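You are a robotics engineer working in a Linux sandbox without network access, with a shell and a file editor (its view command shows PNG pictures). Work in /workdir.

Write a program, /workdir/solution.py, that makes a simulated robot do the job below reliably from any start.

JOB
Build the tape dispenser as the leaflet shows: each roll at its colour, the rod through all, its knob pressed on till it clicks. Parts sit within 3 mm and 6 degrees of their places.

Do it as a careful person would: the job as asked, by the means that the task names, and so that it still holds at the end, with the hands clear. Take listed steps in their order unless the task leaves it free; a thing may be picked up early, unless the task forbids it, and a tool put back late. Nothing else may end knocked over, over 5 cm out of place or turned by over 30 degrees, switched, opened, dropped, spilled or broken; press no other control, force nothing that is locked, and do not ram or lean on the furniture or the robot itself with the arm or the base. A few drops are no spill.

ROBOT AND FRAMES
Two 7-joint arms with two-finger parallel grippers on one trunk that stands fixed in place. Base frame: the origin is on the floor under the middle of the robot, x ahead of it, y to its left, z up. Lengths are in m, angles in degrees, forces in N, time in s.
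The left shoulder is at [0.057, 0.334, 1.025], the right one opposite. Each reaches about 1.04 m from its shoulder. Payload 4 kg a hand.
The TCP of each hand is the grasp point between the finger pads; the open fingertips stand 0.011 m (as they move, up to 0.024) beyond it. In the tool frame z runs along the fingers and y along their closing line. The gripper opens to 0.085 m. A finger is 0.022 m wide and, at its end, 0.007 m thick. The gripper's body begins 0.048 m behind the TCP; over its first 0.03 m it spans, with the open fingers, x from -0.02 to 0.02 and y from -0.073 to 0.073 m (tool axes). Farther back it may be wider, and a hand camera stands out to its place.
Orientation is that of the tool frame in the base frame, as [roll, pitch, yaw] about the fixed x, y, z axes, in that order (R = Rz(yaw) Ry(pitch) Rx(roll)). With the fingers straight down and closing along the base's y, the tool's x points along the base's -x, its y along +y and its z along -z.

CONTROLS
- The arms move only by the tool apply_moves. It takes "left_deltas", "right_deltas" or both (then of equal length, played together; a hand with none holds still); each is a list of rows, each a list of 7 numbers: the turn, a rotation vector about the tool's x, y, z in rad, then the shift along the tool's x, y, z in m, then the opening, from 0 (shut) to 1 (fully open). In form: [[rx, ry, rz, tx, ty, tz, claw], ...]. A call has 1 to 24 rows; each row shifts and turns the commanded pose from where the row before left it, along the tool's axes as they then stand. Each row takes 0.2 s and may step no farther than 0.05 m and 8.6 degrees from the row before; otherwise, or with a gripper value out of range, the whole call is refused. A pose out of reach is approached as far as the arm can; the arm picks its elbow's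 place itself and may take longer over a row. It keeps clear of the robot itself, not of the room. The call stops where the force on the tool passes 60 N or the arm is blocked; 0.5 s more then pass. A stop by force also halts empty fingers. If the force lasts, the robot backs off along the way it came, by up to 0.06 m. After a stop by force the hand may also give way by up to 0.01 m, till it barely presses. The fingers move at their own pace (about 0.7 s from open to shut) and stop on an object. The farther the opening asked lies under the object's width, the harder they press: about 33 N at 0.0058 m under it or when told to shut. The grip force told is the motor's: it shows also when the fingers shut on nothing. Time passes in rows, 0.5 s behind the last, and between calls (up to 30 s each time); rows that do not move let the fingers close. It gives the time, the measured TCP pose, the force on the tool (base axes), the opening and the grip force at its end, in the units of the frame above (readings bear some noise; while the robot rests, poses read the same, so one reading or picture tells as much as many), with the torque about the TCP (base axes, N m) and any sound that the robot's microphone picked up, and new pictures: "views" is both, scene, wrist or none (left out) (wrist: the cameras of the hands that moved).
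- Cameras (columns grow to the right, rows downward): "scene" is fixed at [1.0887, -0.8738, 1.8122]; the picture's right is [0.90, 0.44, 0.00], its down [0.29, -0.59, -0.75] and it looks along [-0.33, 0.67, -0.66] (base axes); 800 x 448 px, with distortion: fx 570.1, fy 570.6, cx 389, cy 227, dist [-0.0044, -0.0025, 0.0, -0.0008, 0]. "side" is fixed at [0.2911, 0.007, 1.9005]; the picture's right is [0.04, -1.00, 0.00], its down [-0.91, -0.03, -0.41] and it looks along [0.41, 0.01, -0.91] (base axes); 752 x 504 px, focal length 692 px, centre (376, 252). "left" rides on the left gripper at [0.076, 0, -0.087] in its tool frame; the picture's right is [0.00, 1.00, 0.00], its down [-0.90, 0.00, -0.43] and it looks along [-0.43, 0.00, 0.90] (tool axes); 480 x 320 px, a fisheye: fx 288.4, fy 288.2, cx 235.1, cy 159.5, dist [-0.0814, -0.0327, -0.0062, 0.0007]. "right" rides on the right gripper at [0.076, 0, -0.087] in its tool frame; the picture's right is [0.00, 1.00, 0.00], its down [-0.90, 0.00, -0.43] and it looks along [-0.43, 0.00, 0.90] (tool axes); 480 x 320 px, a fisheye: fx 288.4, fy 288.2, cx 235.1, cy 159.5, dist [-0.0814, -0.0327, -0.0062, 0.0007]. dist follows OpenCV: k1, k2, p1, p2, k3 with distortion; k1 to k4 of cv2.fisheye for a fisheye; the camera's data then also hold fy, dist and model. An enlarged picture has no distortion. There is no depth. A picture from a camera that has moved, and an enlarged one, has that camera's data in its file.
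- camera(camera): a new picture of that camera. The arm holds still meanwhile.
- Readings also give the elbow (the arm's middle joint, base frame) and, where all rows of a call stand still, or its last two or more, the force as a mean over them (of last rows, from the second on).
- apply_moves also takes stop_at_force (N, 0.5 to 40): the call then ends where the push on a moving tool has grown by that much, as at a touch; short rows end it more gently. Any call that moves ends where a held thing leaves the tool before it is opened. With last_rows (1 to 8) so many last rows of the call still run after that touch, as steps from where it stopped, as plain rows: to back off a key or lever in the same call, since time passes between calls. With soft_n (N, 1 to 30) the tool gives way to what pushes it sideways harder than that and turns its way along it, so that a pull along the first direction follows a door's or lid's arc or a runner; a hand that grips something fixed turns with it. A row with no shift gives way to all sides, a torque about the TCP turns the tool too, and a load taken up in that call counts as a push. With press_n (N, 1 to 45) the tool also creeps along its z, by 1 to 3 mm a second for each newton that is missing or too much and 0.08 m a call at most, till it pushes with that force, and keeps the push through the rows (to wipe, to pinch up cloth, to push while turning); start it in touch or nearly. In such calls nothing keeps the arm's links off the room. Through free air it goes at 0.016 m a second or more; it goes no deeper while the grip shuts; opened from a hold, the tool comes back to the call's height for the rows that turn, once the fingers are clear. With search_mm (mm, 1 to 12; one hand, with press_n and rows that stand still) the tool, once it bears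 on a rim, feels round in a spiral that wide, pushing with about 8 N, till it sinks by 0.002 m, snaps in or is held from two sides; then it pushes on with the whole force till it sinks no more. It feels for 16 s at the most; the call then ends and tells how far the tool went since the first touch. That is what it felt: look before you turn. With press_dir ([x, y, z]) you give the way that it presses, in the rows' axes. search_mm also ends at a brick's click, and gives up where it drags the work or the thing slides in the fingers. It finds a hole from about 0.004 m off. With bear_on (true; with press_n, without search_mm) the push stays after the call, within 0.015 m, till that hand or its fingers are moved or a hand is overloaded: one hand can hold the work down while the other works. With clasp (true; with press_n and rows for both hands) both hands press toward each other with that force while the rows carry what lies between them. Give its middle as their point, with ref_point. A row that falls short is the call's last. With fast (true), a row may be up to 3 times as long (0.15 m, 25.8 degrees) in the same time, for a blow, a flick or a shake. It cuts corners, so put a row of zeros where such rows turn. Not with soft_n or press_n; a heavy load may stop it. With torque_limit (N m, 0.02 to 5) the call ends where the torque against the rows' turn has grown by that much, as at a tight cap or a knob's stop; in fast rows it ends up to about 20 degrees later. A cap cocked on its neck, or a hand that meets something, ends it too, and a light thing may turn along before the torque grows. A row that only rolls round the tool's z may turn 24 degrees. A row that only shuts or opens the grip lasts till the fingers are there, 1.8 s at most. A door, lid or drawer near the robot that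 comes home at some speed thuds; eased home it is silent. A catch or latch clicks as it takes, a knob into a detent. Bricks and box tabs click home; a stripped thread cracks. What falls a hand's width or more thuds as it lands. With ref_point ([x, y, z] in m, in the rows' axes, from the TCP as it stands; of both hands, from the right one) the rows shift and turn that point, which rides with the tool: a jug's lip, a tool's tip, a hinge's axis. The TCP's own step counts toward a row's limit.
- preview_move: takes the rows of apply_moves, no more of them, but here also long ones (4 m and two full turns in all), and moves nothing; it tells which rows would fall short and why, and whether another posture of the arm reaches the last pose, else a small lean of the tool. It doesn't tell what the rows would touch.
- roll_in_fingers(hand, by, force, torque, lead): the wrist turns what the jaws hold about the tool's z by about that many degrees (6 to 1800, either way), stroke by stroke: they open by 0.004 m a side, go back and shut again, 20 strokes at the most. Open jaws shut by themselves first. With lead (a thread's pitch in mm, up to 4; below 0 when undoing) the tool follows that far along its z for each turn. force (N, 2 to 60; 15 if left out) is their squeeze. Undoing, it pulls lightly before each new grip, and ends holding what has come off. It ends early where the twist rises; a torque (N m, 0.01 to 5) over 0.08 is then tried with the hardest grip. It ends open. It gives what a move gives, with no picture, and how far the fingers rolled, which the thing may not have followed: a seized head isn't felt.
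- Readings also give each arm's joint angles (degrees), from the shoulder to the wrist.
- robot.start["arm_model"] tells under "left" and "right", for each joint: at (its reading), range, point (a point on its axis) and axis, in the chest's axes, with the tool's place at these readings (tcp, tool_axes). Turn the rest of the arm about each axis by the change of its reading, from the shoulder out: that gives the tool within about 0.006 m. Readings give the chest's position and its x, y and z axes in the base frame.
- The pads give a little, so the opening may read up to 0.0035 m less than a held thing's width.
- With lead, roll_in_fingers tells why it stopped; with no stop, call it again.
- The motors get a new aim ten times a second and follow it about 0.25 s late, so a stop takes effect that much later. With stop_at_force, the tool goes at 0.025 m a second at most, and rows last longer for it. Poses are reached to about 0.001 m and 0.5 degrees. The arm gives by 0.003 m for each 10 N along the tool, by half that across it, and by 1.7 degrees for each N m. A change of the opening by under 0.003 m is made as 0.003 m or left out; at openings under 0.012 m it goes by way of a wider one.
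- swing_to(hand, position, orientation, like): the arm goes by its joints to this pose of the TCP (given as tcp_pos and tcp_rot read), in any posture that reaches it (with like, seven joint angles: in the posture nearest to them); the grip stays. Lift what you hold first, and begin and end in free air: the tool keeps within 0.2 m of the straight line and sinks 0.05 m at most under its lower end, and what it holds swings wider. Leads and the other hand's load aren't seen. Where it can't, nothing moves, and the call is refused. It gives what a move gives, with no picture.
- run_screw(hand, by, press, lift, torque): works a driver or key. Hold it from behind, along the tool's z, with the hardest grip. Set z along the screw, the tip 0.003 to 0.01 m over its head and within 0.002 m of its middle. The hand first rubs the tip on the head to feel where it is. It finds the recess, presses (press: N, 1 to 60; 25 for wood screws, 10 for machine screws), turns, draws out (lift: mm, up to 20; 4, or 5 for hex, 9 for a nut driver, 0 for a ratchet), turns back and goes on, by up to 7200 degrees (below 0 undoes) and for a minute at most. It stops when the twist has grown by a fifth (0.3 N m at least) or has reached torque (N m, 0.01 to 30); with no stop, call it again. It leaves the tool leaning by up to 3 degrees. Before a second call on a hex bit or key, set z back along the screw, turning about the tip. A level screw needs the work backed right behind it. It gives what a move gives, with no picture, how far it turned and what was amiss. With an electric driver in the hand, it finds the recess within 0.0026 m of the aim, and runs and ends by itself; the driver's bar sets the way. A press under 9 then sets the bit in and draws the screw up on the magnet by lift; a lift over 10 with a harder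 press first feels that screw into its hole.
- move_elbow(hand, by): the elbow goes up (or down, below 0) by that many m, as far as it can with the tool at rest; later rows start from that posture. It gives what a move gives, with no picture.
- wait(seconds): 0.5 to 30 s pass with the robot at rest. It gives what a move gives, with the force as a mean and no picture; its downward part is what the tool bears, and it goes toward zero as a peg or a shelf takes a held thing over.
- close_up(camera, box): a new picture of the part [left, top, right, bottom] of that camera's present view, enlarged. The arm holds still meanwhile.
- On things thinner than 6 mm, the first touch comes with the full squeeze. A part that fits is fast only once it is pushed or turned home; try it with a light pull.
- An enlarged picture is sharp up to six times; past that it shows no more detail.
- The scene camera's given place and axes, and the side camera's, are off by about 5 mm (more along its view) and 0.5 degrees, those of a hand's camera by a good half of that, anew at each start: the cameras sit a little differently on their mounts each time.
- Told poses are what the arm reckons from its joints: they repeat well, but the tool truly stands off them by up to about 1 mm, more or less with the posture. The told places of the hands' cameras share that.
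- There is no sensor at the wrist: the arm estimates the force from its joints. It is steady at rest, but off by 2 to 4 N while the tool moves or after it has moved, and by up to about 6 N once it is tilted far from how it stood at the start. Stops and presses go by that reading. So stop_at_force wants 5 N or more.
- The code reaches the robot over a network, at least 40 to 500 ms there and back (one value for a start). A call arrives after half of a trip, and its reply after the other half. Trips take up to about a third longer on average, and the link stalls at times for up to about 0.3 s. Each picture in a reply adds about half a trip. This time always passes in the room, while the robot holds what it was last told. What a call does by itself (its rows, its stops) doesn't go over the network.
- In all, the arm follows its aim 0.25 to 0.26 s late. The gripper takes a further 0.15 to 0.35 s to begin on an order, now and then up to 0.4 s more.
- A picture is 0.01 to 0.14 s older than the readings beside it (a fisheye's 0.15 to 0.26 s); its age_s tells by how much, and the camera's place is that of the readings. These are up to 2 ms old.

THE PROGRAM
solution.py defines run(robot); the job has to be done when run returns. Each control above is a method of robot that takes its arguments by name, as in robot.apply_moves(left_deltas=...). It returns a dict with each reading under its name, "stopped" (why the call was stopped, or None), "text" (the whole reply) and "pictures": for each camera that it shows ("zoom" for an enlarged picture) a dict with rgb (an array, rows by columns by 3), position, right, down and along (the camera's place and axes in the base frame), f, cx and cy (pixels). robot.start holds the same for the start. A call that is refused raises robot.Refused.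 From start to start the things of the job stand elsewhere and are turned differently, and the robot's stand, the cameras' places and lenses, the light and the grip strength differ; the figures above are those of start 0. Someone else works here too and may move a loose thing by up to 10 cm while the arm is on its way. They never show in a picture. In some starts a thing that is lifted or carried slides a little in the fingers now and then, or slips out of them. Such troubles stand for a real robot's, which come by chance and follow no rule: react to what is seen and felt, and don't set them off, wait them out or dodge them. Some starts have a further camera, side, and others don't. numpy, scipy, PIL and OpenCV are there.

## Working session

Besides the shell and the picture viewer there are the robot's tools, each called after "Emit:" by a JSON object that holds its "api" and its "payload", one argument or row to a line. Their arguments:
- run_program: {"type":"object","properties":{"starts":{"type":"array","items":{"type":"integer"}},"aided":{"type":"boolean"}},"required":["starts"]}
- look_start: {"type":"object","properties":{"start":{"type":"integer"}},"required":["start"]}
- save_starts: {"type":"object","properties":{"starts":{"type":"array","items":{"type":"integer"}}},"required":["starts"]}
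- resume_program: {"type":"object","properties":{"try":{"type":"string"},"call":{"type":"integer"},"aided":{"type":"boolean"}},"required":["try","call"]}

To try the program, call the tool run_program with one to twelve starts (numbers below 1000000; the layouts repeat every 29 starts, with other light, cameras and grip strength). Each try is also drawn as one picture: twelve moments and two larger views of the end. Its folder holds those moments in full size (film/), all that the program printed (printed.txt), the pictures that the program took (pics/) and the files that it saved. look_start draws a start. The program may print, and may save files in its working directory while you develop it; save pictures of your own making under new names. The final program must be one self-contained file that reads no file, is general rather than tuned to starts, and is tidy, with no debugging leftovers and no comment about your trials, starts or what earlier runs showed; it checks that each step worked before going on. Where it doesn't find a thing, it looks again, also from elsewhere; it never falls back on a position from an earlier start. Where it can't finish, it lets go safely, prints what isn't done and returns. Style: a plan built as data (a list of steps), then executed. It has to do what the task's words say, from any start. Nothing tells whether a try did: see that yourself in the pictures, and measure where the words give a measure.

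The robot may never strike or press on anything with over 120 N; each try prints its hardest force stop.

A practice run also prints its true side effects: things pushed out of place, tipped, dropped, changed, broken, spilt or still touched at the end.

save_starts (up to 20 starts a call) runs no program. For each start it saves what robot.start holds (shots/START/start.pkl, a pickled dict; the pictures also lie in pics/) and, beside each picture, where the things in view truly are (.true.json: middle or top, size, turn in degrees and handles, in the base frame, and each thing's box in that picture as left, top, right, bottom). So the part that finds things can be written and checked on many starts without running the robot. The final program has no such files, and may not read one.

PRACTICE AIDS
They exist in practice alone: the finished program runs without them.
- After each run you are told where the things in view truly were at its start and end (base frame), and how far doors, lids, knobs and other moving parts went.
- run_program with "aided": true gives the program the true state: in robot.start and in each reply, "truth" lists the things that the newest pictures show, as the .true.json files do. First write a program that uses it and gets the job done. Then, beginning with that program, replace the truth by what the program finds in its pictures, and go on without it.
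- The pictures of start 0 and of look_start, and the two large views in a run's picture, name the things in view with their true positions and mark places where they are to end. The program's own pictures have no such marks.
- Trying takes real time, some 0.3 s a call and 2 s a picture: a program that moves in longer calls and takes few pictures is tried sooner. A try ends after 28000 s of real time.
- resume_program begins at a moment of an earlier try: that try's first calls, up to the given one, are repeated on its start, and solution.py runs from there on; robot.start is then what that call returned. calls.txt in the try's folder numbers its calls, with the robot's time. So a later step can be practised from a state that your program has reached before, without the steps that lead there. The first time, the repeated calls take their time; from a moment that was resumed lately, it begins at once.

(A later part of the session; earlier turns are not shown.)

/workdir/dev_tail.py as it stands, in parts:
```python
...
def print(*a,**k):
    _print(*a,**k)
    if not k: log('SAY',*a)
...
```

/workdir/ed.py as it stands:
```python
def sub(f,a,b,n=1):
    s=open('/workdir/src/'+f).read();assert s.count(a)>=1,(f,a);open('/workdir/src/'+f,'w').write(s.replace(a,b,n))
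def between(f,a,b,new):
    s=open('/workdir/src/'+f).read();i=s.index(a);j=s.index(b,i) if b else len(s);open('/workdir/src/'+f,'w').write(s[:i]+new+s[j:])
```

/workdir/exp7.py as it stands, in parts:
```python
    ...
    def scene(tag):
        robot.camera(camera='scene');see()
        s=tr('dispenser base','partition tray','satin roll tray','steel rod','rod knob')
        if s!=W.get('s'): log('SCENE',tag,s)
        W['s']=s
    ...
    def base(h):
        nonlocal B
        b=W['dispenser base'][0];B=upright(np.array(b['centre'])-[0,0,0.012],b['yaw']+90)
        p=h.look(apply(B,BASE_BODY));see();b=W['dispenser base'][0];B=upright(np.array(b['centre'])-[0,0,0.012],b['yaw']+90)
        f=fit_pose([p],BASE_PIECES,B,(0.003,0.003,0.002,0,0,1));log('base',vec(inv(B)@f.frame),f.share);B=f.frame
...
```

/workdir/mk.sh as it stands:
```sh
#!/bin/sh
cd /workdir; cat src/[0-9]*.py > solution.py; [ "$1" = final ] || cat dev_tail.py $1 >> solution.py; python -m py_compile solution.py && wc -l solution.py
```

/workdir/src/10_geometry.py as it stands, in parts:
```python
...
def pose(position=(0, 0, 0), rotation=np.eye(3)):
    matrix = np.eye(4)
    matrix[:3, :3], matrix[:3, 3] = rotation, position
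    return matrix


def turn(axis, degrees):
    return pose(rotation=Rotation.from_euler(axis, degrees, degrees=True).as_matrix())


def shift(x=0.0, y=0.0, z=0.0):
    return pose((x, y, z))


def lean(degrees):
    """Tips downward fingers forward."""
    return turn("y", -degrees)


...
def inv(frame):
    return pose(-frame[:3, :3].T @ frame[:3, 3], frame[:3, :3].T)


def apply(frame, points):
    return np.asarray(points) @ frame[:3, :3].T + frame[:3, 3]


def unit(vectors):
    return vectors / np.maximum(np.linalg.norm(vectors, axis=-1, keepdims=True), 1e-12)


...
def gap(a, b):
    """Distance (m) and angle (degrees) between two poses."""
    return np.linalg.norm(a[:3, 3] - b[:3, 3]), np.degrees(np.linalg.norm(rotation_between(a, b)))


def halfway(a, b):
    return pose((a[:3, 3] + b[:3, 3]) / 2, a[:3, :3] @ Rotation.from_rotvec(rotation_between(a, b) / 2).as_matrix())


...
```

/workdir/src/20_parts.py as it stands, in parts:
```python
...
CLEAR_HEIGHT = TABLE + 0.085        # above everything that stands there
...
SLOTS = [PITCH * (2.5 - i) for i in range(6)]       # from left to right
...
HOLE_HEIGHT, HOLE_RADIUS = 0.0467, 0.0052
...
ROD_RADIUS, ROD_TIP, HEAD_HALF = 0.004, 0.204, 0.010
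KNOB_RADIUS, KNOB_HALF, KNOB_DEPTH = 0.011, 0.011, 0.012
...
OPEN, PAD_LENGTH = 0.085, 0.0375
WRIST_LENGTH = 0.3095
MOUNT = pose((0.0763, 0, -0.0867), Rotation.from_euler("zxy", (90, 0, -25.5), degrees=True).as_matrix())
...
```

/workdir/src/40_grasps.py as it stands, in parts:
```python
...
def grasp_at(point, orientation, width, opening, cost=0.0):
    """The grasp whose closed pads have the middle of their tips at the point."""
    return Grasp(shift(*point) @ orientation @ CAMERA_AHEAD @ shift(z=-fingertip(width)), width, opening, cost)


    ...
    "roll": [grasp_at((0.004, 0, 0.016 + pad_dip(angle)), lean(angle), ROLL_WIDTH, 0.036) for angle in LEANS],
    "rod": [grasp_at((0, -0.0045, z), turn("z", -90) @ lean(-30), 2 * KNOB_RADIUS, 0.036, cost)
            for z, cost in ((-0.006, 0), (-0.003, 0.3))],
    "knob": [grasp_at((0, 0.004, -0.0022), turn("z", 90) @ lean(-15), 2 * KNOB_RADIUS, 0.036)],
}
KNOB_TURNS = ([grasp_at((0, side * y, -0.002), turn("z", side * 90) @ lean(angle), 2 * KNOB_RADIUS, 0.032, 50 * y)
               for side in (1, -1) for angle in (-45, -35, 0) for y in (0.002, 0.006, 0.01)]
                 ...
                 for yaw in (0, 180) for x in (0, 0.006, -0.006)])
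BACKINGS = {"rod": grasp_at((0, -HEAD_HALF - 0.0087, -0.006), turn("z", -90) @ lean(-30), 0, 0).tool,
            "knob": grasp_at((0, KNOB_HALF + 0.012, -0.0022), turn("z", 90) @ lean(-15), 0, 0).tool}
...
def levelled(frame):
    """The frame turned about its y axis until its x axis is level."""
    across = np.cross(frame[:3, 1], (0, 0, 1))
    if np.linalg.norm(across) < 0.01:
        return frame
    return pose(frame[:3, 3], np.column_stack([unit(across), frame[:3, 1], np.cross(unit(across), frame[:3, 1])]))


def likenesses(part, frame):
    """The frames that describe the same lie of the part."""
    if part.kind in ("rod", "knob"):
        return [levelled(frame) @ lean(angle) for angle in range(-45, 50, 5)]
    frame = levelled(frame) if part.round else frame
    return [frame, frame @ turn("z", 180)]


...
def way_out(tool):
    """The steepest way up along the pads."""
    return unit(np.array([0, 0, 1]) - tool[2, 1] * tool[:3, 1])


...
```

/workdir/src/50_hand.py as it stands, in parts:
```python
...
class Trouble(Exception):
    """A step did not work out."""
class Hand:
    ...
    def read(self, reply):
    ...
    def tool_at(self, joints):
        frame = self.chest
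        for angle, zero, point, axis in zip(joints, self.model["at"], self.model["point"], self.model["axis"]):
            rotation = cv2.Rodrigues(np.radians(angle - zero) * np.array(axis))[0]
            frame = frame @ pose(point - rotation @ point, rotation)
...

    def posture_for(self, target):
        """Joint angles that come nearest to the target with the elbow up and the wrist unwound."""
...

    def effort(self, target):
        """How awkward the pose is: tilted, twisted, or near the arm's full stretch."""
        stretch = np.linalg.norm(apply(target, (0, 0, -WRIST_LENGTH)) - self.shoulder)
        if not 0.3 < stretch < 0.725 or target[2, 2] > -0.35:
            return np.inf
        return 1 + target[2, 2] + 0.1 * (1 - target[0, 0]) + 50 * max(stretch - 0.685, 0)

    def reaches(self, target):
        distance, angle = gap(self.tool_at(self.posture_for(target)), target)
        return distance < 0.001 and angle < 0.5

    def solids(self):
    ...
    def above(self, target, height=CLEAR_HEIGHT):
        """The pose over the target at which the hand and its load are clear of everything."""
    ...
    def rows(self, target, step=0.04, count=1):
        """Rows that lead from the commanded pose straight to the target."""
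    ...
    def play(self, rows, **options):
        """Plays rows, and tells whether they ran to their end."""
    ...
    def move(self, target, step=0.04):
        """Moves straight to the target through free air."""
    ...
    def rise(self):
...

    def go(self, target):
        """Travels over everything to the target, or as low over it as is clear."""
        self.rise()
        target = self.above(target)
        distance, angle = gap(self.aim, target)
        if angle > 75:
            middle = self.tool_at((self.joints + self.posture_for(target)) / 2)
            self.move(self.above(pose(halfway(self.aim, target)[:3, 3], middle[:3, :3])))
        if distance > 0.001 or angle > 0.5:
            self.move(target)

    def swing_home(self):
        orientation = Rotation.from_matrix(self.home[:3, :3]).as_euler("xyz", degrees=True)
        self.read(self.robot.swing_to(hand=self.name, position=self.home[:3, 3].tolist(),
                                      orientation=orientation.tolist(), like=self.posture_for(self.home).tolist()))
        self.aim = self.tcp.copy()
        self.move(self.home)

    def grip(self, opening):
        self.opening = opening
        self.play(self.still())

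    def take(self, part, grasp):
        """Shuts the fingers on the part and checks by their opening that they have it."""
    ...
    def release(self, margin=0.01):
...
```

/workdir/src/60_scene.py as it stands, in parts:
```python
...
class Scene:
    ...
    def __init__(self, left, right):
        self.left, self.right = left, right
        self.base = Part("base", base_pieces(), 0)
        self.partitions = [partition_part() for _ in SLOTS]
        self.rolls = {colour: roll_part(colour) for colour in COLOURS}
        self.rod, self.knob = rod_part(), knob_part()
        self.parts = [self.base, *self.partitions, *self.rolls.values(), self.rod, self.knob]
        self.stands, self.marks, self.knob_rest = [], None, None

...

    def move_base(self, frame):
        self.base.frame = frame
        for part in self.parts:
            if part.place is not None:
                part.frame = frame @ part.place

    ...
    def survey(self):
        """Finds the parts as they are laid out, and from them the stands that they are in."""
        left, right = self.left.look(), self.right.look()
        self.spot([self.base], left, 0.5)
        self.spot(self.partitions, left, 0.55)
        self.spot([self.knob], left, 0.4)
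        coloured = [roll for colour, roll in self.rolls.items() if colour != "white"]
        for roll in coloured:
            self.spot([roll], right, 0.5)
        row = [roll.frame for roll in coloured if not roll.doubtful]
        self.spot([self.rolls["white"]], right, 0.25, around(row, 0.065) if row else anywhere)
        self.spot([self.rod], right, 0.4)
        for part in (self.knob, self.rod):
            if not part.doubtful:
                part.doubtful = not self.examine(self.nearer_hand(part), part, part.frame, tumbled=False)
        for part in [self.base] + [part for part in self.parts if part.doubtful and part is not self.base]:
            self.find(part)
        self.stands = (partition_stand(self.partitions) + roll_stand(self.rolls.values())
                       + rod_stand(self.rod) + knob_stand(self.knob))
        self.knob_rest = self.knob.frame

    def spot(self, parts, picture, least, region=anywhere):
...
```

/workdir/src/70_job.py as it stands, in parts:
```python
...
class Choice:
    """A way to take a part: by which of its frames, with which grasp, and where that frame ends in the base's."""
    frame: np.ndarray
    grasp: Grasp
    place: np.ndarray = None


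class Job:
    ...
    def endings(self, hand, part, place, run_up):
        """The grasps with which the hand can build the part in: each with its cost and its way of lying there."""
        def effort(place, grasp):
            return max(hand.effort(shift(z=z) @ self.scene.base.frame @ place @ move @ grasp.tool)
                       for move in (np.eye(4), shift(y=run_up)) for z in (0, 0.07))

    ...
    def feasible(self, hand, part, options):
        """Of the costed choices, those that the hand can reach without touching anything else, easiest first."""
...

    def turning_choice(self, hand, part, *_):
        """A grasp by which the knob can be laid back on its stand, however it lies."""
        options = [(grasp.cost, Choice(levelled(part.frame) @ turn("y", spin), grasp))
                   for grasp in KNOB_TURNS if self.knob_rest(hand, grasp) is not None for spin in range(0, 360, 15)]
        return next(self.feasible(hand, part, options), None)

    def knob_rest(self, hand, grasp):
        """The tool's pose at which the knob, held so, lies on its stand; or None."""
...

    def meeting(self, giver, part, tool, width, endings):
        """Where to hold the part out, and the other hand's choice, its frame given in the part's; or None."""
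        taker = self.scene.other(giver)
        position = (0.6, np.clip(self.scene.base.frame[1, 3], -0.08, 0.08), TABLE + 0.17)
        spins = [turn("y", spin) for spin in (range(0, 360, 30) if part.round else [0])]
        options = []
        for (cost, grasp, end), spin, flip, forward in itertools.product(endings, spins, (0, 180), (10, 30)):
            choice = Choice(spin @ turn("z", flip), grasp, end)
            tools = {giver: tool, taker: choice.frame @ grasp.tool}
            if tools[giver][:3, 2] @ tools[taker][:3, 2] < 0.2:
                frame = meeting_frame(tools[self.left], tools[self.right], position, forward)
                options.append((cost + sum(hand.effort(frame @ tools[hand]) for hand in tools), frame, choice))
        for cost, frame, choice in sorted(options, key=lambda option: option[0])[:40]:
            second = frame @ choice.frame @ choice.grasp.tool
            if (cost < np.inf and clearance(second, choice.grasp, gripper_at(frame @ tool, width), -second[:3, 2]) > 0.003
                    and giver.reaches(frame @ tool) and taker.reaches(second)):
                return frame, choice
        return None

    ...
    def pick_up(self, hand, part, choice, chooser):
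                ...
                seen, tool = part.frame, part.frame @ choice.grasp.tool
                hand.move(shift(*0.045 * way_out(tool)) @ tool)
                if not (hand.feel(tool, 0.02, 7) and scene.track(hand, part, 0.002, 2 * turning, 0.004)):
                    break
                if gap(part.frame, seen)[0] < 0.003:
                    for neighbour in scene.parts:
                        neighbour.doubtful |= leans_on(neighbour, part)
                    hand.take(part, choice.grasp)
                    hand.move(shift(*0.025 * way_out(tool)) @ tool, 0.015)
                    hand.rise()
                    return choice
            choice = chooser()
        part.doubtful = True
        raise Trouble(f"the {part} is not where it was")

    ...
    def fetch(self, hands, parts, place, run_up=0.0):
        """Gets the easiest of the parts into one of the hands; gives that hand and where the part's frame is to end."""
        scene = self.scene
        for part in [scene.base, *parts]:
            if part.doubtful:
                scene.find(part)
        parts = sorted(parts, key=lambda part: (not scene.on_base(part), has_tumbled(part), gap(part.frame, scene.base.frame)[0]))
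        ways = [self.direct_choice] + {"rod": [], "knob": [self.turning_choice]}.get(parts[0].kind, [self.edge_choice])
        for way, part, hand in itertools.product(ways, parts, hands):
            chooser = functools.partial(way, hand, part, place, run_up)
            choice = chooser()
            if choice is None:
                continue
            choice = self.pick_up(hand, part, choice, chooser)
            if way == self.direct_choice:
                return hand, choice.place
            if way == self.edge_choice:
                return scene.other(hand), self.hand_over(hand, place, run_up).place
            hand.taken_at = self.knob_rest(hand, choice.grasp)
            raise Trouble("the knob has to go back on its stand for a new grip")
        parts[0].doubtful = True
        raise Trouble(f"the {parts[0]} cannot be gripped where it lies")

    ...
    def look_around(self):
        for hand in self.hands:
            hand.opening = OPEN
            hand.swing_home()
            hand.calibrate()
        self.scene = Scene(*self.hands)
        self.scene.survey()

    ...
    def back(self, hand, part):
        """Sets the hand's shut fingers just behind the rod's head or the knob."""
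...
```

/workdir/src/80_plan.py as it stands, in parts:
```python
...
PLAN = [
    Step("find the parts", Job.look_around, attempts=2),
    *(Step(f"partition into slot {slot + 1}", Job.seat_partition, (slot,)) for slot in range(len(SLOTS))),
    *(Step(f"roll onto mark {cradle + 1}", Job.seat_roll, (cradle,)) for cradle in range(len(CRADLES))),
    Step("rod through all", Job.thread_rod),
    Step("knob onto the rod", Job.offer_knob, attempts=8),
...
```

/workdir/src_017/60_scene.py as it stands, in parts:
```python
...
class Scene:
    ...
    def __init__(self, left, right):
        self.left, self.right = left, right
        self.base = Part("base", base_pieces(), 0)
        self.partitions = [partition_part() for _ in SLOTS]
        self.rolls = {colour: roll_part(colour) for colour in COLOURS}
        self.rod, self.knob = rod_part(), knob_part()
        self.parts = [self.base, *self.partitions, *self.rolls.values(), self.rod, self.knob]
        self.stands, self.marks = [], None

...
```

```bash
cd /workdir && rm -rf src_022 && cp -r src src_022 && cat > /tmp/e1.py <<'EOF'
from ed import *
sub('20_parts.py','WRIST_LENGTH = 0.3095','UPPER_ARM, FOREARM, WRIST_LENGTH = 0.4208, 0.3144, 0.3095')
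between('50_hand.py','    def effort(','    def reaches(','''    def effort(self, target):
        """How awkward the pose is: tilted, twisted, near the arm's full stretch, or with the wrist bent back."""
        reach = apply(target, (0, 0, -WRIST_LENGTH)) - self.shoulder
        stretch = np.linalg.norm(reach)
        if not 0.3 < stretch < 0.725 or target[2, 2] > -0.35:
            return np.inf
        forearm = np.arcsin(reach[2] / stretch) - np.arccos((FOREARM**2 + stretch**2 - UPPER_ARM**2) / (2 * FOREARM * stretch))
        bend = np.degrees(forearm - np.arctan2(target[2, 2], target[:2, 2] @ unit(reach[:2])))
        return 1 + target[2, 2] + 0.1 * (1 - target[0, 0]) + 50 * max(stretch - 0.685, 0) + max(1 - bend / 20, 0)

''')
between('50_hand.py','    def go(','    def grip(','''    def go(self, target):
        """Travels over everything to the target, or as low over it as is clear."""
        self.rise()
        if abs(self.joints[2]) > 85 or abs(self.joints[4]) > 100:       # the arm has wound itself up
            self.play(self.rows(self.above(self.aim, CLEAR_HEIGHT + 0.08)))
            self.swing(self.aside)
        target = self.above(target)
        distance, angle = gap(self.aim, target)
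        if angle > 75:
            middle = self.tool_at((self.joints + self.posture_for(target)) / 2)
            self.move(self.above(pose(halfway(self.aim, target)[:3, 3], middle[:3, :3])))
        if distance > 0.001 or angle > 0.5:
            self.move(target)

    def swing(self, target):
        """Goes by the joints into the natural posture for a high target."""
        orientation = Rotation.from_matrix(target[:3, :3]).as_euler("xyz", degrees=True)
        self.read(self.robot.swing_to(hand=self.name, position=target[:3, 3].tolist(),
                                      orientation=orientation.tolist(), like=self.posture_for(target).tolist()))
        self.aim = self.tcp.copy()
        self.move(target)

''')
sub('70_job.py','hand.swing_home()','hand.swing(hand.home)')
# rod and knob: back on the stand for a new grip
sub('40_grasps.py','''    "rod": [grasp_at((0, -0.0045, z), turn("z", -90) @ lean(-30), 2 * KNOB_RADIUS, 0.036, cost)
            for z, cost in ((-0.006, 0), (-0.003, 0.3))],''','''    "rod": [grasp_at((0, y, z), turn("z", -90) @ lean(-30), 2 * KNOB_RADIUS, 0.036, cost)
            for y, z, cost in ((-0.0045, -0.006, 0), (-0.0045, -0.003, 0.3), (-0.0015, -0.004, 0.5))],''')
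between('40_grasps.py','KNOB_TURNS =','BACKINGS =','''REGRIPS = {
    "rod": [grasp_at((0, y, -0.003), turn("z", yaw) @ lean(angle), 2 * ROD_RADIUS, 0.02, 10 * abs(y - 0.09))
            for yaw in (90, -90) for angle in (-20, 0) for y in (0.027, 0.072, 0.09, 0.11, 0.13)],
    "knob": [grasp_at((0, side * y, -0.002), turn("z", side * 90) @ lean(angle), 2 * KNOB_RADIUS, 0.032, 50 * y)
             for side in (1, -1) for angle in (-45, -35, 0) for y in (0.002, 0.006, 0.01)]
    + [grasp_at((x, 0, -0.002), turn("z", yaw), 2 * KNOB_HALF, 0.032, 0.3 + 30 * abs(x))
       for yaw in (0, 180) for x in (0, 0.006, -0.006)],
}
''')
between('70_job.py','    def turning_choice(','    def meeting(','''    def interim_choice(self, hand, part, *_):
        """A grasp by which the rod or the knob can be laid back on its stand, however it lies."""
        options = [(grasp.cost, Choice(levelled(part.frame) @ turn("y", spin), grasp)) for grasp in REGRIPS[part.kind]
                   if self.laying_back(hand, part, grasp) is not None for spin in range(0, 360, 15)]
        return next(self.feasible(hand, part, options), None)

    def laying_back(self, hand, part, grasp):
        """The tool's pose at which the part, held so, lies on its stand; or None."""
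        options = [(yaw / 100, Choice(frame, grasp)) for yaw in ((0, 180) if part.kind == "knob" else (0,))
                   for frame in likenesses(part, part.rest @ turn("z", yaw))[::3]]
        return next((choice.frame @ grasp.tool for choice in self.feasible(hand, part, options)), None)

''')
sub('70_job.py','''        ways = [self.direct_choice] + {"rod": [], "knob": [self.turning_choice]}.get(parts[0].kind, [self.edge_choice])
''','''        ways = [self.direct_choice, self.interim_choice if parts[0].kind in REGRIPS else self.edge_choice]
''')
sub('70_job.py','''            hand.taken_at = self.knob_rest(hand, choice.grasp)
            raise Trouble("the knob has to go back on its stand for a new grip")''','''            hand.taken_at = self.laying_back(hand, part, choice.grasp)
            raise Trouble(f"the {part} has to go back on its stand for a new grip")''')
sub('60_scene.py','self.stands, self.marks, self.knob_rest = [], None, None','self.stands, self.marks = [], None')
sub('60_scene.py','        self.knob_rest = self.knob.frame\n','        self.rod.rest, self.knob.rest = self.rod.frame, self.knob.frame\n')
sub('36_models.py','''    place: np.ndarray = None ''','''    rest: np.ndarray = None         # its frame on its stand
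    place: np.ndarray = None ''')
sub('60_scene.py','''    def move_base(''','''    def rod_depth(self):
        """How far the rod has to be drawn back for its tip to be well out of the holes."""
        x, y, z = apply(inv(self.base.frame) @ self.rod.frame, (0, ROD_TIP, 0))
        return max(y - SLOTS[-1] + 0.016, 0) if np.hypot(x, z - HOLE_HEIGHT) < 0.012 else 0

    def move_base(''')
sub('70_job.py','''                    hand.move(shift(*0.025 * way_out(tool)) @ tool, 0.015)
''','''                    depth = scene.rod_depth() if part is scene.rod else 0
                    hand.move(shift(*(-depth * part.frame[:3, 1] if depth else 0.025 * way_out(tool))) @ tool, 0.015)
''')
EOF
python /tmp/e1.py && ./mk.sh && cat dev_draw.py dev_src.py | head -80 && timeout 550 python t_reach.py
```

```text
1675 solution.py
from dev_src import *
def draw(picture,pieces,frame,obstacles=(),reach=0.001,up=1,img=None,gain=128):
    if img is None:
        img=np.clip(picture.rgb*gain,0,255).astype(np.uint8)[...,::-1].copy()
        if up!=1: img=cv2.resize(img,None,fx=up,fy=up,interpolation=cv2.INTER_CUBIC)
    m=edge_matches(picture,pieces,frame,reach,obstacles)
    if m:
        pts,n,e,v=m;px=picture.project(apply(frame,pts));d=e-(px*n).sum(1);sc=picture.pixels_per_metre(frame[:3,3])
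        for p,dd,vv in zip(px,d,v):
            c=(0,0,255) if not vv else (0,255,0) if abs(dd)<max(0.0005*sc,1.2) else (255,0,255)
            cv2.circle(img,tuple(int(round(x*16)) for x in (p+.5)*up-.5),16,c,-1,cv2.LINE_AA,4)
    return img
def sheet(ims,cols,name='tmp/a.png',labels=None):
    h=max(i.shape[0] for i in ims); w=max(i.shape[1] for i in ims)
    ims=[cv2.copyMakeBorder(i,0,h-i.shape[0],0,w-i.shape[1],0) for i in ims]
    if labels:
        for i,l in zip(ims,labels): cv2.putText(i,str(l),(3,14),0,0.5,(0,255,255),1)
    while len(ims)%cols: ims.append(np.zeros((h,w,3),np.uint8))
    cv2.imwrite('/workdir/'+name,np.vstack([np.hstack(ims[i:i+cols]) for i in range(0,len(ims),cols)]))
def vec(T): return np.r_[T[:3,3]*1e3,np.degrees(Rotation.from_matrix(T[:3,:3]).as_rotvec())]
def lv(run,n):
    d=pk(f'/workdir/runs/{run}/v{n:03d}.pkl');p=Picture.__new__(Picture);p.__dict__.update(d);p.rgb=cv2.imdecode(d['rgb'],1).astype(np.float32)/np.float32(d['white']);p.fingers=grip_solids(p);return p
def raw(p): return np.clip(p.rgb*np.float32(p.white),0,255).astype(np.uint8)[...,::-1].copy()
def tframe(t):
    n=t['name']
    if n=='steel rod': return upright(t['centre'],t['yaw']-180)@shift(0,-0.097,0)
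    if n=='rod knob': return upright(t['centre'],t['yaw'])
    if n=='dispenser base' or 'tray' in n: return upright((*t['centre'][:2],0.74),t['yaw']+90)
    return upright(t['centre'],(t['yaw']+180)%180-90)
def lvw(run,n,w):
    p=lv(run,n);p.rgb=p.rgb*np.float32(p.white)/np.float32(w);p.white=w;return p
def whites(run): return {h:table_white(raw(lv(run,n))[...,::-1]) for h,n in(('left',3),('right',6))}
def grip_solids(p): return gripper_at(p.tcp,p.width)[:6]
def lf(run,n):
    d=pk(f'/workdir/runs/{run}/f{n:03d}.pkl');d['pictures']=[lv(run,k) for k in d['pics']]
    for p,f in zip(d['pictures'],d['fingers']):
        if not f: p.fingers=[]
    d['obs']=[Solid(v.astype(float),p.astype(float),v) for v,p in d['obstacles']];return d
def small(w=1200,gain=1.0,name='/workdir/tmp/a.png'):
    i=cv2.imread(name);k=min(1,w/i.shape[1]);cv2.imwrite(name,cv2.convertScaleAbs(cv2.resize(i,None,fx=k,fy=k,interpolation=cv2.INTER_AREA),alpha=gain))
def pieces_for(d,run=None):
    k=d['kind']
    if k=='dispenser base': return base_pieces(list(COLOURS))
    if k=='partition': return partition_part().pieces
    if k=='rod knob': return knob_part().pieces
    if k=='steel rod': return rod_part(steel_on_wood if 'aim' in d['by'] else white_look).pieces
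    if k=='sight': return end_face(-1 if 'aim' in d['by'] else 1)
    if k=='satin roll':
        c=d['pictures'][0].colours(apply(d['frame'],lathe((-.003,.0275),(.003,.0275)).vertices)[:]);t=np.median(chroma(c),axis=0)
        return roll_part(min(COLOURS,key=lambda k:np.linalg.norm(t-COLOURS[k]))).pieces
import glob,pickle,numpy as np
for f in sorted(glob.glob('/workdir/src/[0-9]*.py')): exec(compile(open(f).read(),f,'exec'))
np.set_printoptions(precision=3,suppress=True,linewidth=200)
def pk(f): return pickle.load(open(f,'rb'))
0 l20 l20 l20 l25 l25 l30 r35 r30! r25! r25! r20! r30 l18 0.674 1s
1 l20 l20 l20 l20 l20 l20 r50 r40! r35! r30! r30! r31 l15 0.683 1s
2 l20 l20 l20 l20 l25 l25 r45 r40! r35! r30! r30! r36 l18 0.682 1s
3 l20 l20 l20 l20 l20 l20 r45 r45! r35! r30! r25! r30 l18 0.708 1s
4 l20 l20 l25 l30 l35 l45! r25 r25! r25! r25! r20! r41 l18 0.687 1s
5 l20 l20 l25 l30 l35 l45! r25 r25! r25! r20! r20! r45 l16 0.690 1s
6 l20 l20 l20 l25 l25 l30 r40 r35! r30! r30! r25! r31 l21 0.690 1s
7 l20 l20 l20 l20 l20 l25 r20 r20! r20! r20! r20! r30 l15 0.672 1s
8 l20 l20 l20 l20 l20 l20 r45 r40! r35! r30! r25! r31 l16 0.680 1s
9 l20 l20 l20 l20 l20 l20 r45 r40! r35! r30! r25! r31 l15 0.682 1s
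10 l20 l20 l20 l20 l20 l20 r45 r45! r35! r30! r25! r30 l18 0.706 1s
11 l20 l20 l20 l20 l20 l20 r30 r30! r25! r25! r20! r33 l15 0.685 1s
12 l20 l20 l20 l20 l20 l20 r40 r35! r30! r30! r25! r33 l16 0.685 1s
13 l20 l20 l20 l20 l25 l25 r20 r20! r20! r20! r20! r31 l15 0.685 1s
14 l20 l20 l20 l20 l20 l20 r45 r40! r30! r25! r25! r30 l18 0.689 1s
15 l20 l20 l20 l20 l20 l20 r30 r25! r25! r20! r20! r33 l15 0.678 1s
16 l20 l20 l20 l20 l20 l25 r40 r35! r30! r30! r25! r33 l18 0.686 1s
17 l20 l20 l20 l20 l20 l25 r30 r25! r20! r20! r20! r30 l18 0.677 1s
18 l20 l20 l20 l20 l20 l20 r30 r30! r25! r20! r20! r33 l15 0.673 1s
19 l20 l20 l20 l20 l20 l20 r40 r35! r30! r25! r25! r30 l16 0.690 1s
20 l20 l20 l20 l20 l20 l20 r35 r30! r30! r25! r20! r31 l15 0.683 1s
21 l20 l20 l20 l20 l20 l25 r30 r25! r25! r20! r20! r38 l15 0.680 1s
22 l20 l20 l20 l20 l20 l20 l30 l20! l40! r45! r35! r30 l21 0.715 1s
23 l20 l20 l20 l20 l20 l20 r30 r30! r25! r25! r20! r33 l15 0.681 1s
24 l20 l20 l20 l20 l20 l20 r30 r25! r20! r20! r20! r30 l15 0.670 1s
25 l20 l20 l20 l20 l20 l20 r50 r40! r35! r30! r30! r31 l15 0.684 1s
26 l20 l20 l20 l25 l25 l30 r30 r25! r25! r20! r20! r33 l16 0.681 1s
27 l20 l20 l20 l20 l20 l20 r40 r35! r30! r30! r25! r31 l16 0.684 1s
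28 l20 l20 l20 l20 l20 l20 r55 r50! r40! r35! r30! r30 l21 0.716 1s
```

```bash
cd /workdir && cat > exp10.py <<'EOF'

RNG=np.random.default_rng()
DROPS={'partition':2,'roll':1,'rod':1,'knob':1}
_pick=Job.pick_up;LAST=[None]
def pick_up(self,hand,part,choice,chooser):
    c=_pick(self,hand,part,choice,chooser)
    if DROPS[part.kind]>0 and c.place is not None and LAST[0] is not part:
        DROPS[part.kind]-=1;LAST[0]=part
        d=RNG.uniform(-1,1,3)*(0.015,0.015,0)-((0.06*(DROPS['partition']%2),0,0) if part.kind=='partition' else (0.06,0,0) if part.kind=='roll' else (0,0,0))
        T=pose(hand.aim[:3,3]+d,(turn('x',RNG.choice([-1,1])*{'partition':20,'roll':30,'rod':0,'knob':25}[part.kind])@hand.aim)[:3,:3])
        hand.move(hand.above(T));hand.release(0.02);part.doubtful=True;raise Trouble('test drop')
    return c
Job.pick_up=pick_up
_fetch=Job.fetch
def fetch(self,hands,parts,*a):
    return _fetch(self,hands,[LAST[0]] if LAST[0] in parts else parts,*a)
Job.fetch=fetch
_c2=carry_out
def carry_out(job,step):
    if not _c2(job,step): print('FAILED',step.name);LAST[0]=None
    return True
PLAN[:]=[PLAN[0],PLAN[1],PLAN[2],PLAN[6],PLAN[7]]+PLAN[12:15]+PLAN[16:]
EOF
./mk.sh exp10.py
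```

```text
1697 solution.py
```

Emit:
{"api": "run_program", "payload": {
  "starts": [10,11,12],
  "aided": true
}}

```text
start 10: the program ran to its end; ended at 1137 s after 672 calls; force stops 0; side effects: none; picture: runs/023_start10/film.png
truly, at the start (base frame, m): dispenser base middle [0.744, 0.093, 0.752], turned -98.0 degrees; partition middle [0.722, 0.459, 0.771], turned -90.0 degrees; partition middle [0.722, 0.421, 0.771], turned -90.0 degrees; partition middle [0.722, 0.383, 0.771], turned -90.0 degrees; partition middle [0.722, 0.345, 0.771], turned -90.0 degrees; partition middle [0.722, 0.307, 0.771], turned -90.0 degrees; partition middle [0.722, 0.269, 0.771], turned -90.0 degrees; satin roll middle [0.738, -0.238, 0.772], turned -88.0 degrees; satin roll middle [0.732, -0.085, 0.772], turned -88.0 degrees; satin roll middle [0.739, -0.289, 0.772], turned -88.0 degrees; satin roll middle [0.736, -0.187, 0.772], turned -88.0 degrees; satin roll middle [0.734, -0.136, 0.772], turned -88.0 degrees; steel rod middle [0.641, -0.192, 0.758], turned -178.0 degrees; rod knob middle [0.63, 0.319, 0.755], turned 0.0 degrees
truly, at the end (base frame, m): dispenser base middle [0.745, 0.093, 0.752], turned -98.0 degrees; partition middle [0.722, 0.459, 0.771], turned -90.0 degrees; partition middle [0.722, 0.421, 0.771], turned -90.0 degrees; partition middle [0.722, 0.383, 0.771], turned -90.0 degrees; partition middle [0.732, 0.007, 0.775], turned -98.0 degrees; partition middle [0.752, 0.144, 0.775], turned -98.0 degrees; partition middle [0.757, 0.178, 0.775], turned -98.0 degrees; satin roll middle [0.755, 0.161, 0.782], turned -98.0 degrees; satin roll middle [0.732, -0.081, 0.772], turned -88.0 degrees; satin roll middle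 [0.741, -0.285, 0.772], turned -86.0 degrees; satin roll middle [0.735, -0.183, 0.772], turned -88.0 degrees; satin roll middle [0.734, -0.132, 0.772], turned -88.0 degrees; steel rod middle [0.7, -0.197, 0.752], turned 1.0 degrees; rod knob middle [0.747, 0.213, 0.751], turned 133.0 degrees; partition tray middle [0.687, 0.364, 0.748], turned -90.0 degrees; yellow t-shirt middle [0.778, -0.556, 0.77], its own corners (two of the hem, then the upper outer ends) [[0.767, -0.524, 0.749], [0.76, -0.55, 0.741], [0.692, -0.614, 0.741], [0.878, -0.529, 0.742]], the middle of its top edge [0.795, -0.6, 0.742], 21% lying open
partition into slot 1: test drop
partition into slot 2: test drop
roll onto mark 1: test drop
rod through all: the rod is not where it was
rod through all: test drop
rod through all: the rod cannot be gripped where it lies
rod through all: the rod cannot be gripped where it lies
rod through all: the rod cannot be gripped where it lies
FAILED rod through all
knob onto the rod: test drop
knob onto the rod: the knob has come off the rod
knob onto the rod: the knob has to go back on its stand for a new grip
knob onto the rod: the knob has come off the rod
knob onto the rod: the knob has come off the rod
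knob onto the rod: the knob cannot be gripped where it lies
knob onto the rod: the knob cannot be gripped where it lies
knob onto the rod: the knob cannot be gripped where it lies
FAILED knob onto the rod
knob pressed till it clicks: the knob is not where it was
knob pressed till it clicks: the knob is nowhere to be seen
knob pressed till it clicks: the knob is nowhere to be seen
FAILED knob pressed till it clicks
The dispenser is built.

start 11: the program ran to its end; ended at 1641 s after 908 calls; force stops 0; side effects: none; picture: runs/023_start11/film.png
truly, at the start (base frame, m): dispenser base middle [0.716, 0.099, 0.752], turned -81.0 degrees; partition middle [0.728, 0.453, 0.771], turned -91.0 degrees; partition middle [0.728, 0.415, 0.771], turned -91.0 degrees; partition middle [0.727, 0.377, 0.771], turned -91.0 degrees; partition middle [0.726, 0.339, 0.771], turned -91.0 degrees; partition middle [0.725, 0.301, 0.771], turned -91.0 degrees; partition middle [0.724, 0.263, 0.771], turned -91.0 degrees; satin roll middle [0.716, -0.227, 0.772], turned -94.0 degrees; satin roll middle [0.726, -0.075, 0.772], turned -94.0 degrees; satin roll middle [0.713, -0.278, 0.772], turned -94.0 degrees; satin roll middle [0.719, -0.176, 0.772], turned -94.0 degrees; satin roll middle [0.722, -0.125, 0.772], turned -94.0 degrees; steel rod middle [0.624, -0.171, 0.758], turned 176.0 degrees; rod knob middle [0.634, 0.314, 0.755], turned -1.0 degrees; partition tray middle [0.691, 0.359, 0.748], turned -91.0 degrees
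truly, at the end (base frame, m): dispenser base middle [0.717, 0.093, 0.752], turned -82.0 degrees; partition middle [0.728, 0.453, 0.771], turned -91.0 degrees; partition middle [0.728, 0.415, 0.771], turned -91.0 degrees; partition middle [0.727, 0.377, 0.771], turned -91.0 degrees; partition middle [0.73, 0.008, 0.775], turned -82.0 degrees; partition middle [0.71, 0.145, 0.775], turned -82.0 degrees; partition middle [0.705, 0.179, 0.775], turned -82.0 degrees; satin roll middle [0.707, 0.162, 0.782], turned -82.0 degrees; satin roll middle [0.725, -0.075, 0.772], turned -94.0 degrees; satin roll middle [0.711, -0.279, 0.772], turned -94.0 degrees; satin roll middle [0.719, -0.177, 0.772], turned -94.0 degrees; satin roll middle [0.722, -0.126, 0.772], turned -94.0 degrees; steel rod middle [0.566, -0.178, 0.752], turned 169.0 degrees; rod knob middle [0.705, 0.207, 0.751], turned -64.0 degrees; partition tray middle [0.691, 0.359, 0.748], turned -91.0 degrees; yellow t-shirt middle [0.778, -0.556, 0.77], its own corners (two of the hem, then the upper outer ends) [[0.767, -0.524, 0.749], [0.76, -0.55, 0.741], [0.692, -0.615, 0.741], [0.878, -0.529, 0.742]], the middle of its top edge [0.795, -0.6, 0.742], 21% lying open
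partition into slot 1: test drop
partition into slot 2: test drop
roll onto mark 1: test drop
rod through all: test drop
rod through all: the rod's tip cannot be brought before the hole
rod through all: the rod's tip cannot be brought before the hole
rod through all: the rod's tip cannot be brought before the hole
rod through all: the rod's tip cannot be brought before the hole
FAILED rod through all
knob onto the rod: test drop
knob onto the rod: the knob has to go back on its stand for a new grip
knob onto the rod: the knob has come off the rod
knob onto the rod: the knob cannot be gripped where it lies
knob onto the rod: the knob has come off the rod
knob onto the rod: the knob has come off the rod
knob onto the rod: the fingers did not close on the knob as they should
knob onto the rod: the knob cannot be gripped where it lies
FAILED knob onto the rod
knob pressed till it clicks: the knob cannot be gripped where it lies
knob pressed till it clicks: the knob is nowhere to be seen
knob pressed till it clicks: the knob is nowhere to be seen
FAILED knob pressed till it clicks
The dispenser is built.

start 12: the program ran to its end; ended at 1218 s after 589 calls; force stops 0; side effects: none; picture: runs/023_start12/film.png
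truly, at the start (base frame, m): dispenser base middle [0.745, 0.106, 0.752], turned -86.0 degrees; partition middle [0.735, 0.455, 0.771], turned -90.0 degrees; partition middle [0.735, 0.417, 0.771], turned -90.0 degrees; partition middle [0.735, 0.379, 0.771], turned -90.0 degrees; partition middle [0.735, 0.341, 0.771], turned -90.0 degrees; partition middle [0.735, 0.303, 0.771], turned -90.0 degrees; partition middle [0.735, 0.265, 0.771], turned -90.0 degrees; satin roll middle [0.74, -0.234, 0.772], turned -81.0 degrees; satin roll middle [0.716, -0.083, 0.772], turned -81.0 degrees; satin roll middle [0.749, -0.285, 0.772], turned -81.0 degrees; satin roll middle [0.732, -0.184, 0.772], turned -81.0 degrees; satin roll middle [0.724, -0.134, 0.772], turned -81.0 degrees; steel rod middle [0.638, -0.201, 0.758], turned -171.0 degrees; rod knob middle [0.643, 0.314, 0.755], turned 0.0 degrees; satin roll tray middle [0.694, -0.19, 0.749], turned -81.0 degrees
truly, at the end (base frame, m): dispenser base middle [0.746, 0.101, 0.752], turned -86.0 degrees; partition middle [0.736, 0.455, 0.771], turned -90.0 degrees; partition middle [0.736, 0.417, 0.771], turned -90.0 degrees; partition middle [0.736, 0.379, 0.771], turned -90.0 degrees; partition middle [0.751, 0.015, 0.775], turned -86.0 degrees; partition middle [0.742, 0.153, 0.775], turned 94.0 degrees; partition middle [0.74, 0.187, 0.775], turned -86.0 degrees; satin roll middle [0.697, -0.266, 0.754], turned 60.0 degrees; satin roll middle [0.726, -0.07, 0.772], turned -84.0 degrees; satin roll middle [0.752, -0.272, 0.772], turned -88.0 degrees; satin roll middle [0.737, -0.171, 0.772], turned -84.0 degrees; satin roll middle [0.732, -0.12, 0.772], turned -84.0 degrees; steel rod middle [0.643, -0.182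, 0.758], turned -174.0 degrees; rod knob middle [0.732, 0.219, 0.751], turned -180.0 degrees; partition tray middle [0.701, 0.36, 0.748], turned -90.0 degrees; yellow t-shirt middle [0.778, -0.556, 0.77], its own corners (two of the hem, then the upper outer ends) [[0.767, -0.524, 0.749], [0.76, -0.55, 0.741], [0.692, -0.614, 0.741], [0.878, -0.529, 0.742]], the middle of its top edge [0.795, -0.6, 0.742], 21% lying open
partition into slot 1: test drop
partition into slot 2: test drop
partition into slot 6: the partition is not where it was
roll onto mark 1: test drop
roll onto mark 1: the white roll cannot be gripped where it lies
roll onto mark 1: the white roll cannot be gripped where it lies
roll onto mark 1: the white roll cannot be gripped where it lies
roll onto mark 1: the white roll cannot be gripped where it lies
FAILED roll onto mark 1
rod through all: the rod is not where it was
rod through all: the rod is not where it was
rod through all: the rod is not where it was
rod through all: the rod is not where it was
rod through all: the rod is not where it was
FAILED rod through all
knob onto the rod: test drop
knob onto the rod: the knob is not where it was
knob onto the rod: the knob has to go back on its stand for a new grip
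knob onto the rod: the knob has come off the rod
knob onto the rod: the knob is not where it was
knob onto the rod: the knob slipped out of the left hand
knob onto the rod: the knob is not where it was
knob onto the rod: the knob has to go back on its stand for a new grip
FAILED knob onto the rod
knob pressed till it clicks: the knob has come off the rod
knob pressed till it clicks: the knob has to go back on its stand for a new grip
knob pressed till it clicks: the knob has come off the rod
FAILED knob pressed till it clicks
The dispenser is built.
```

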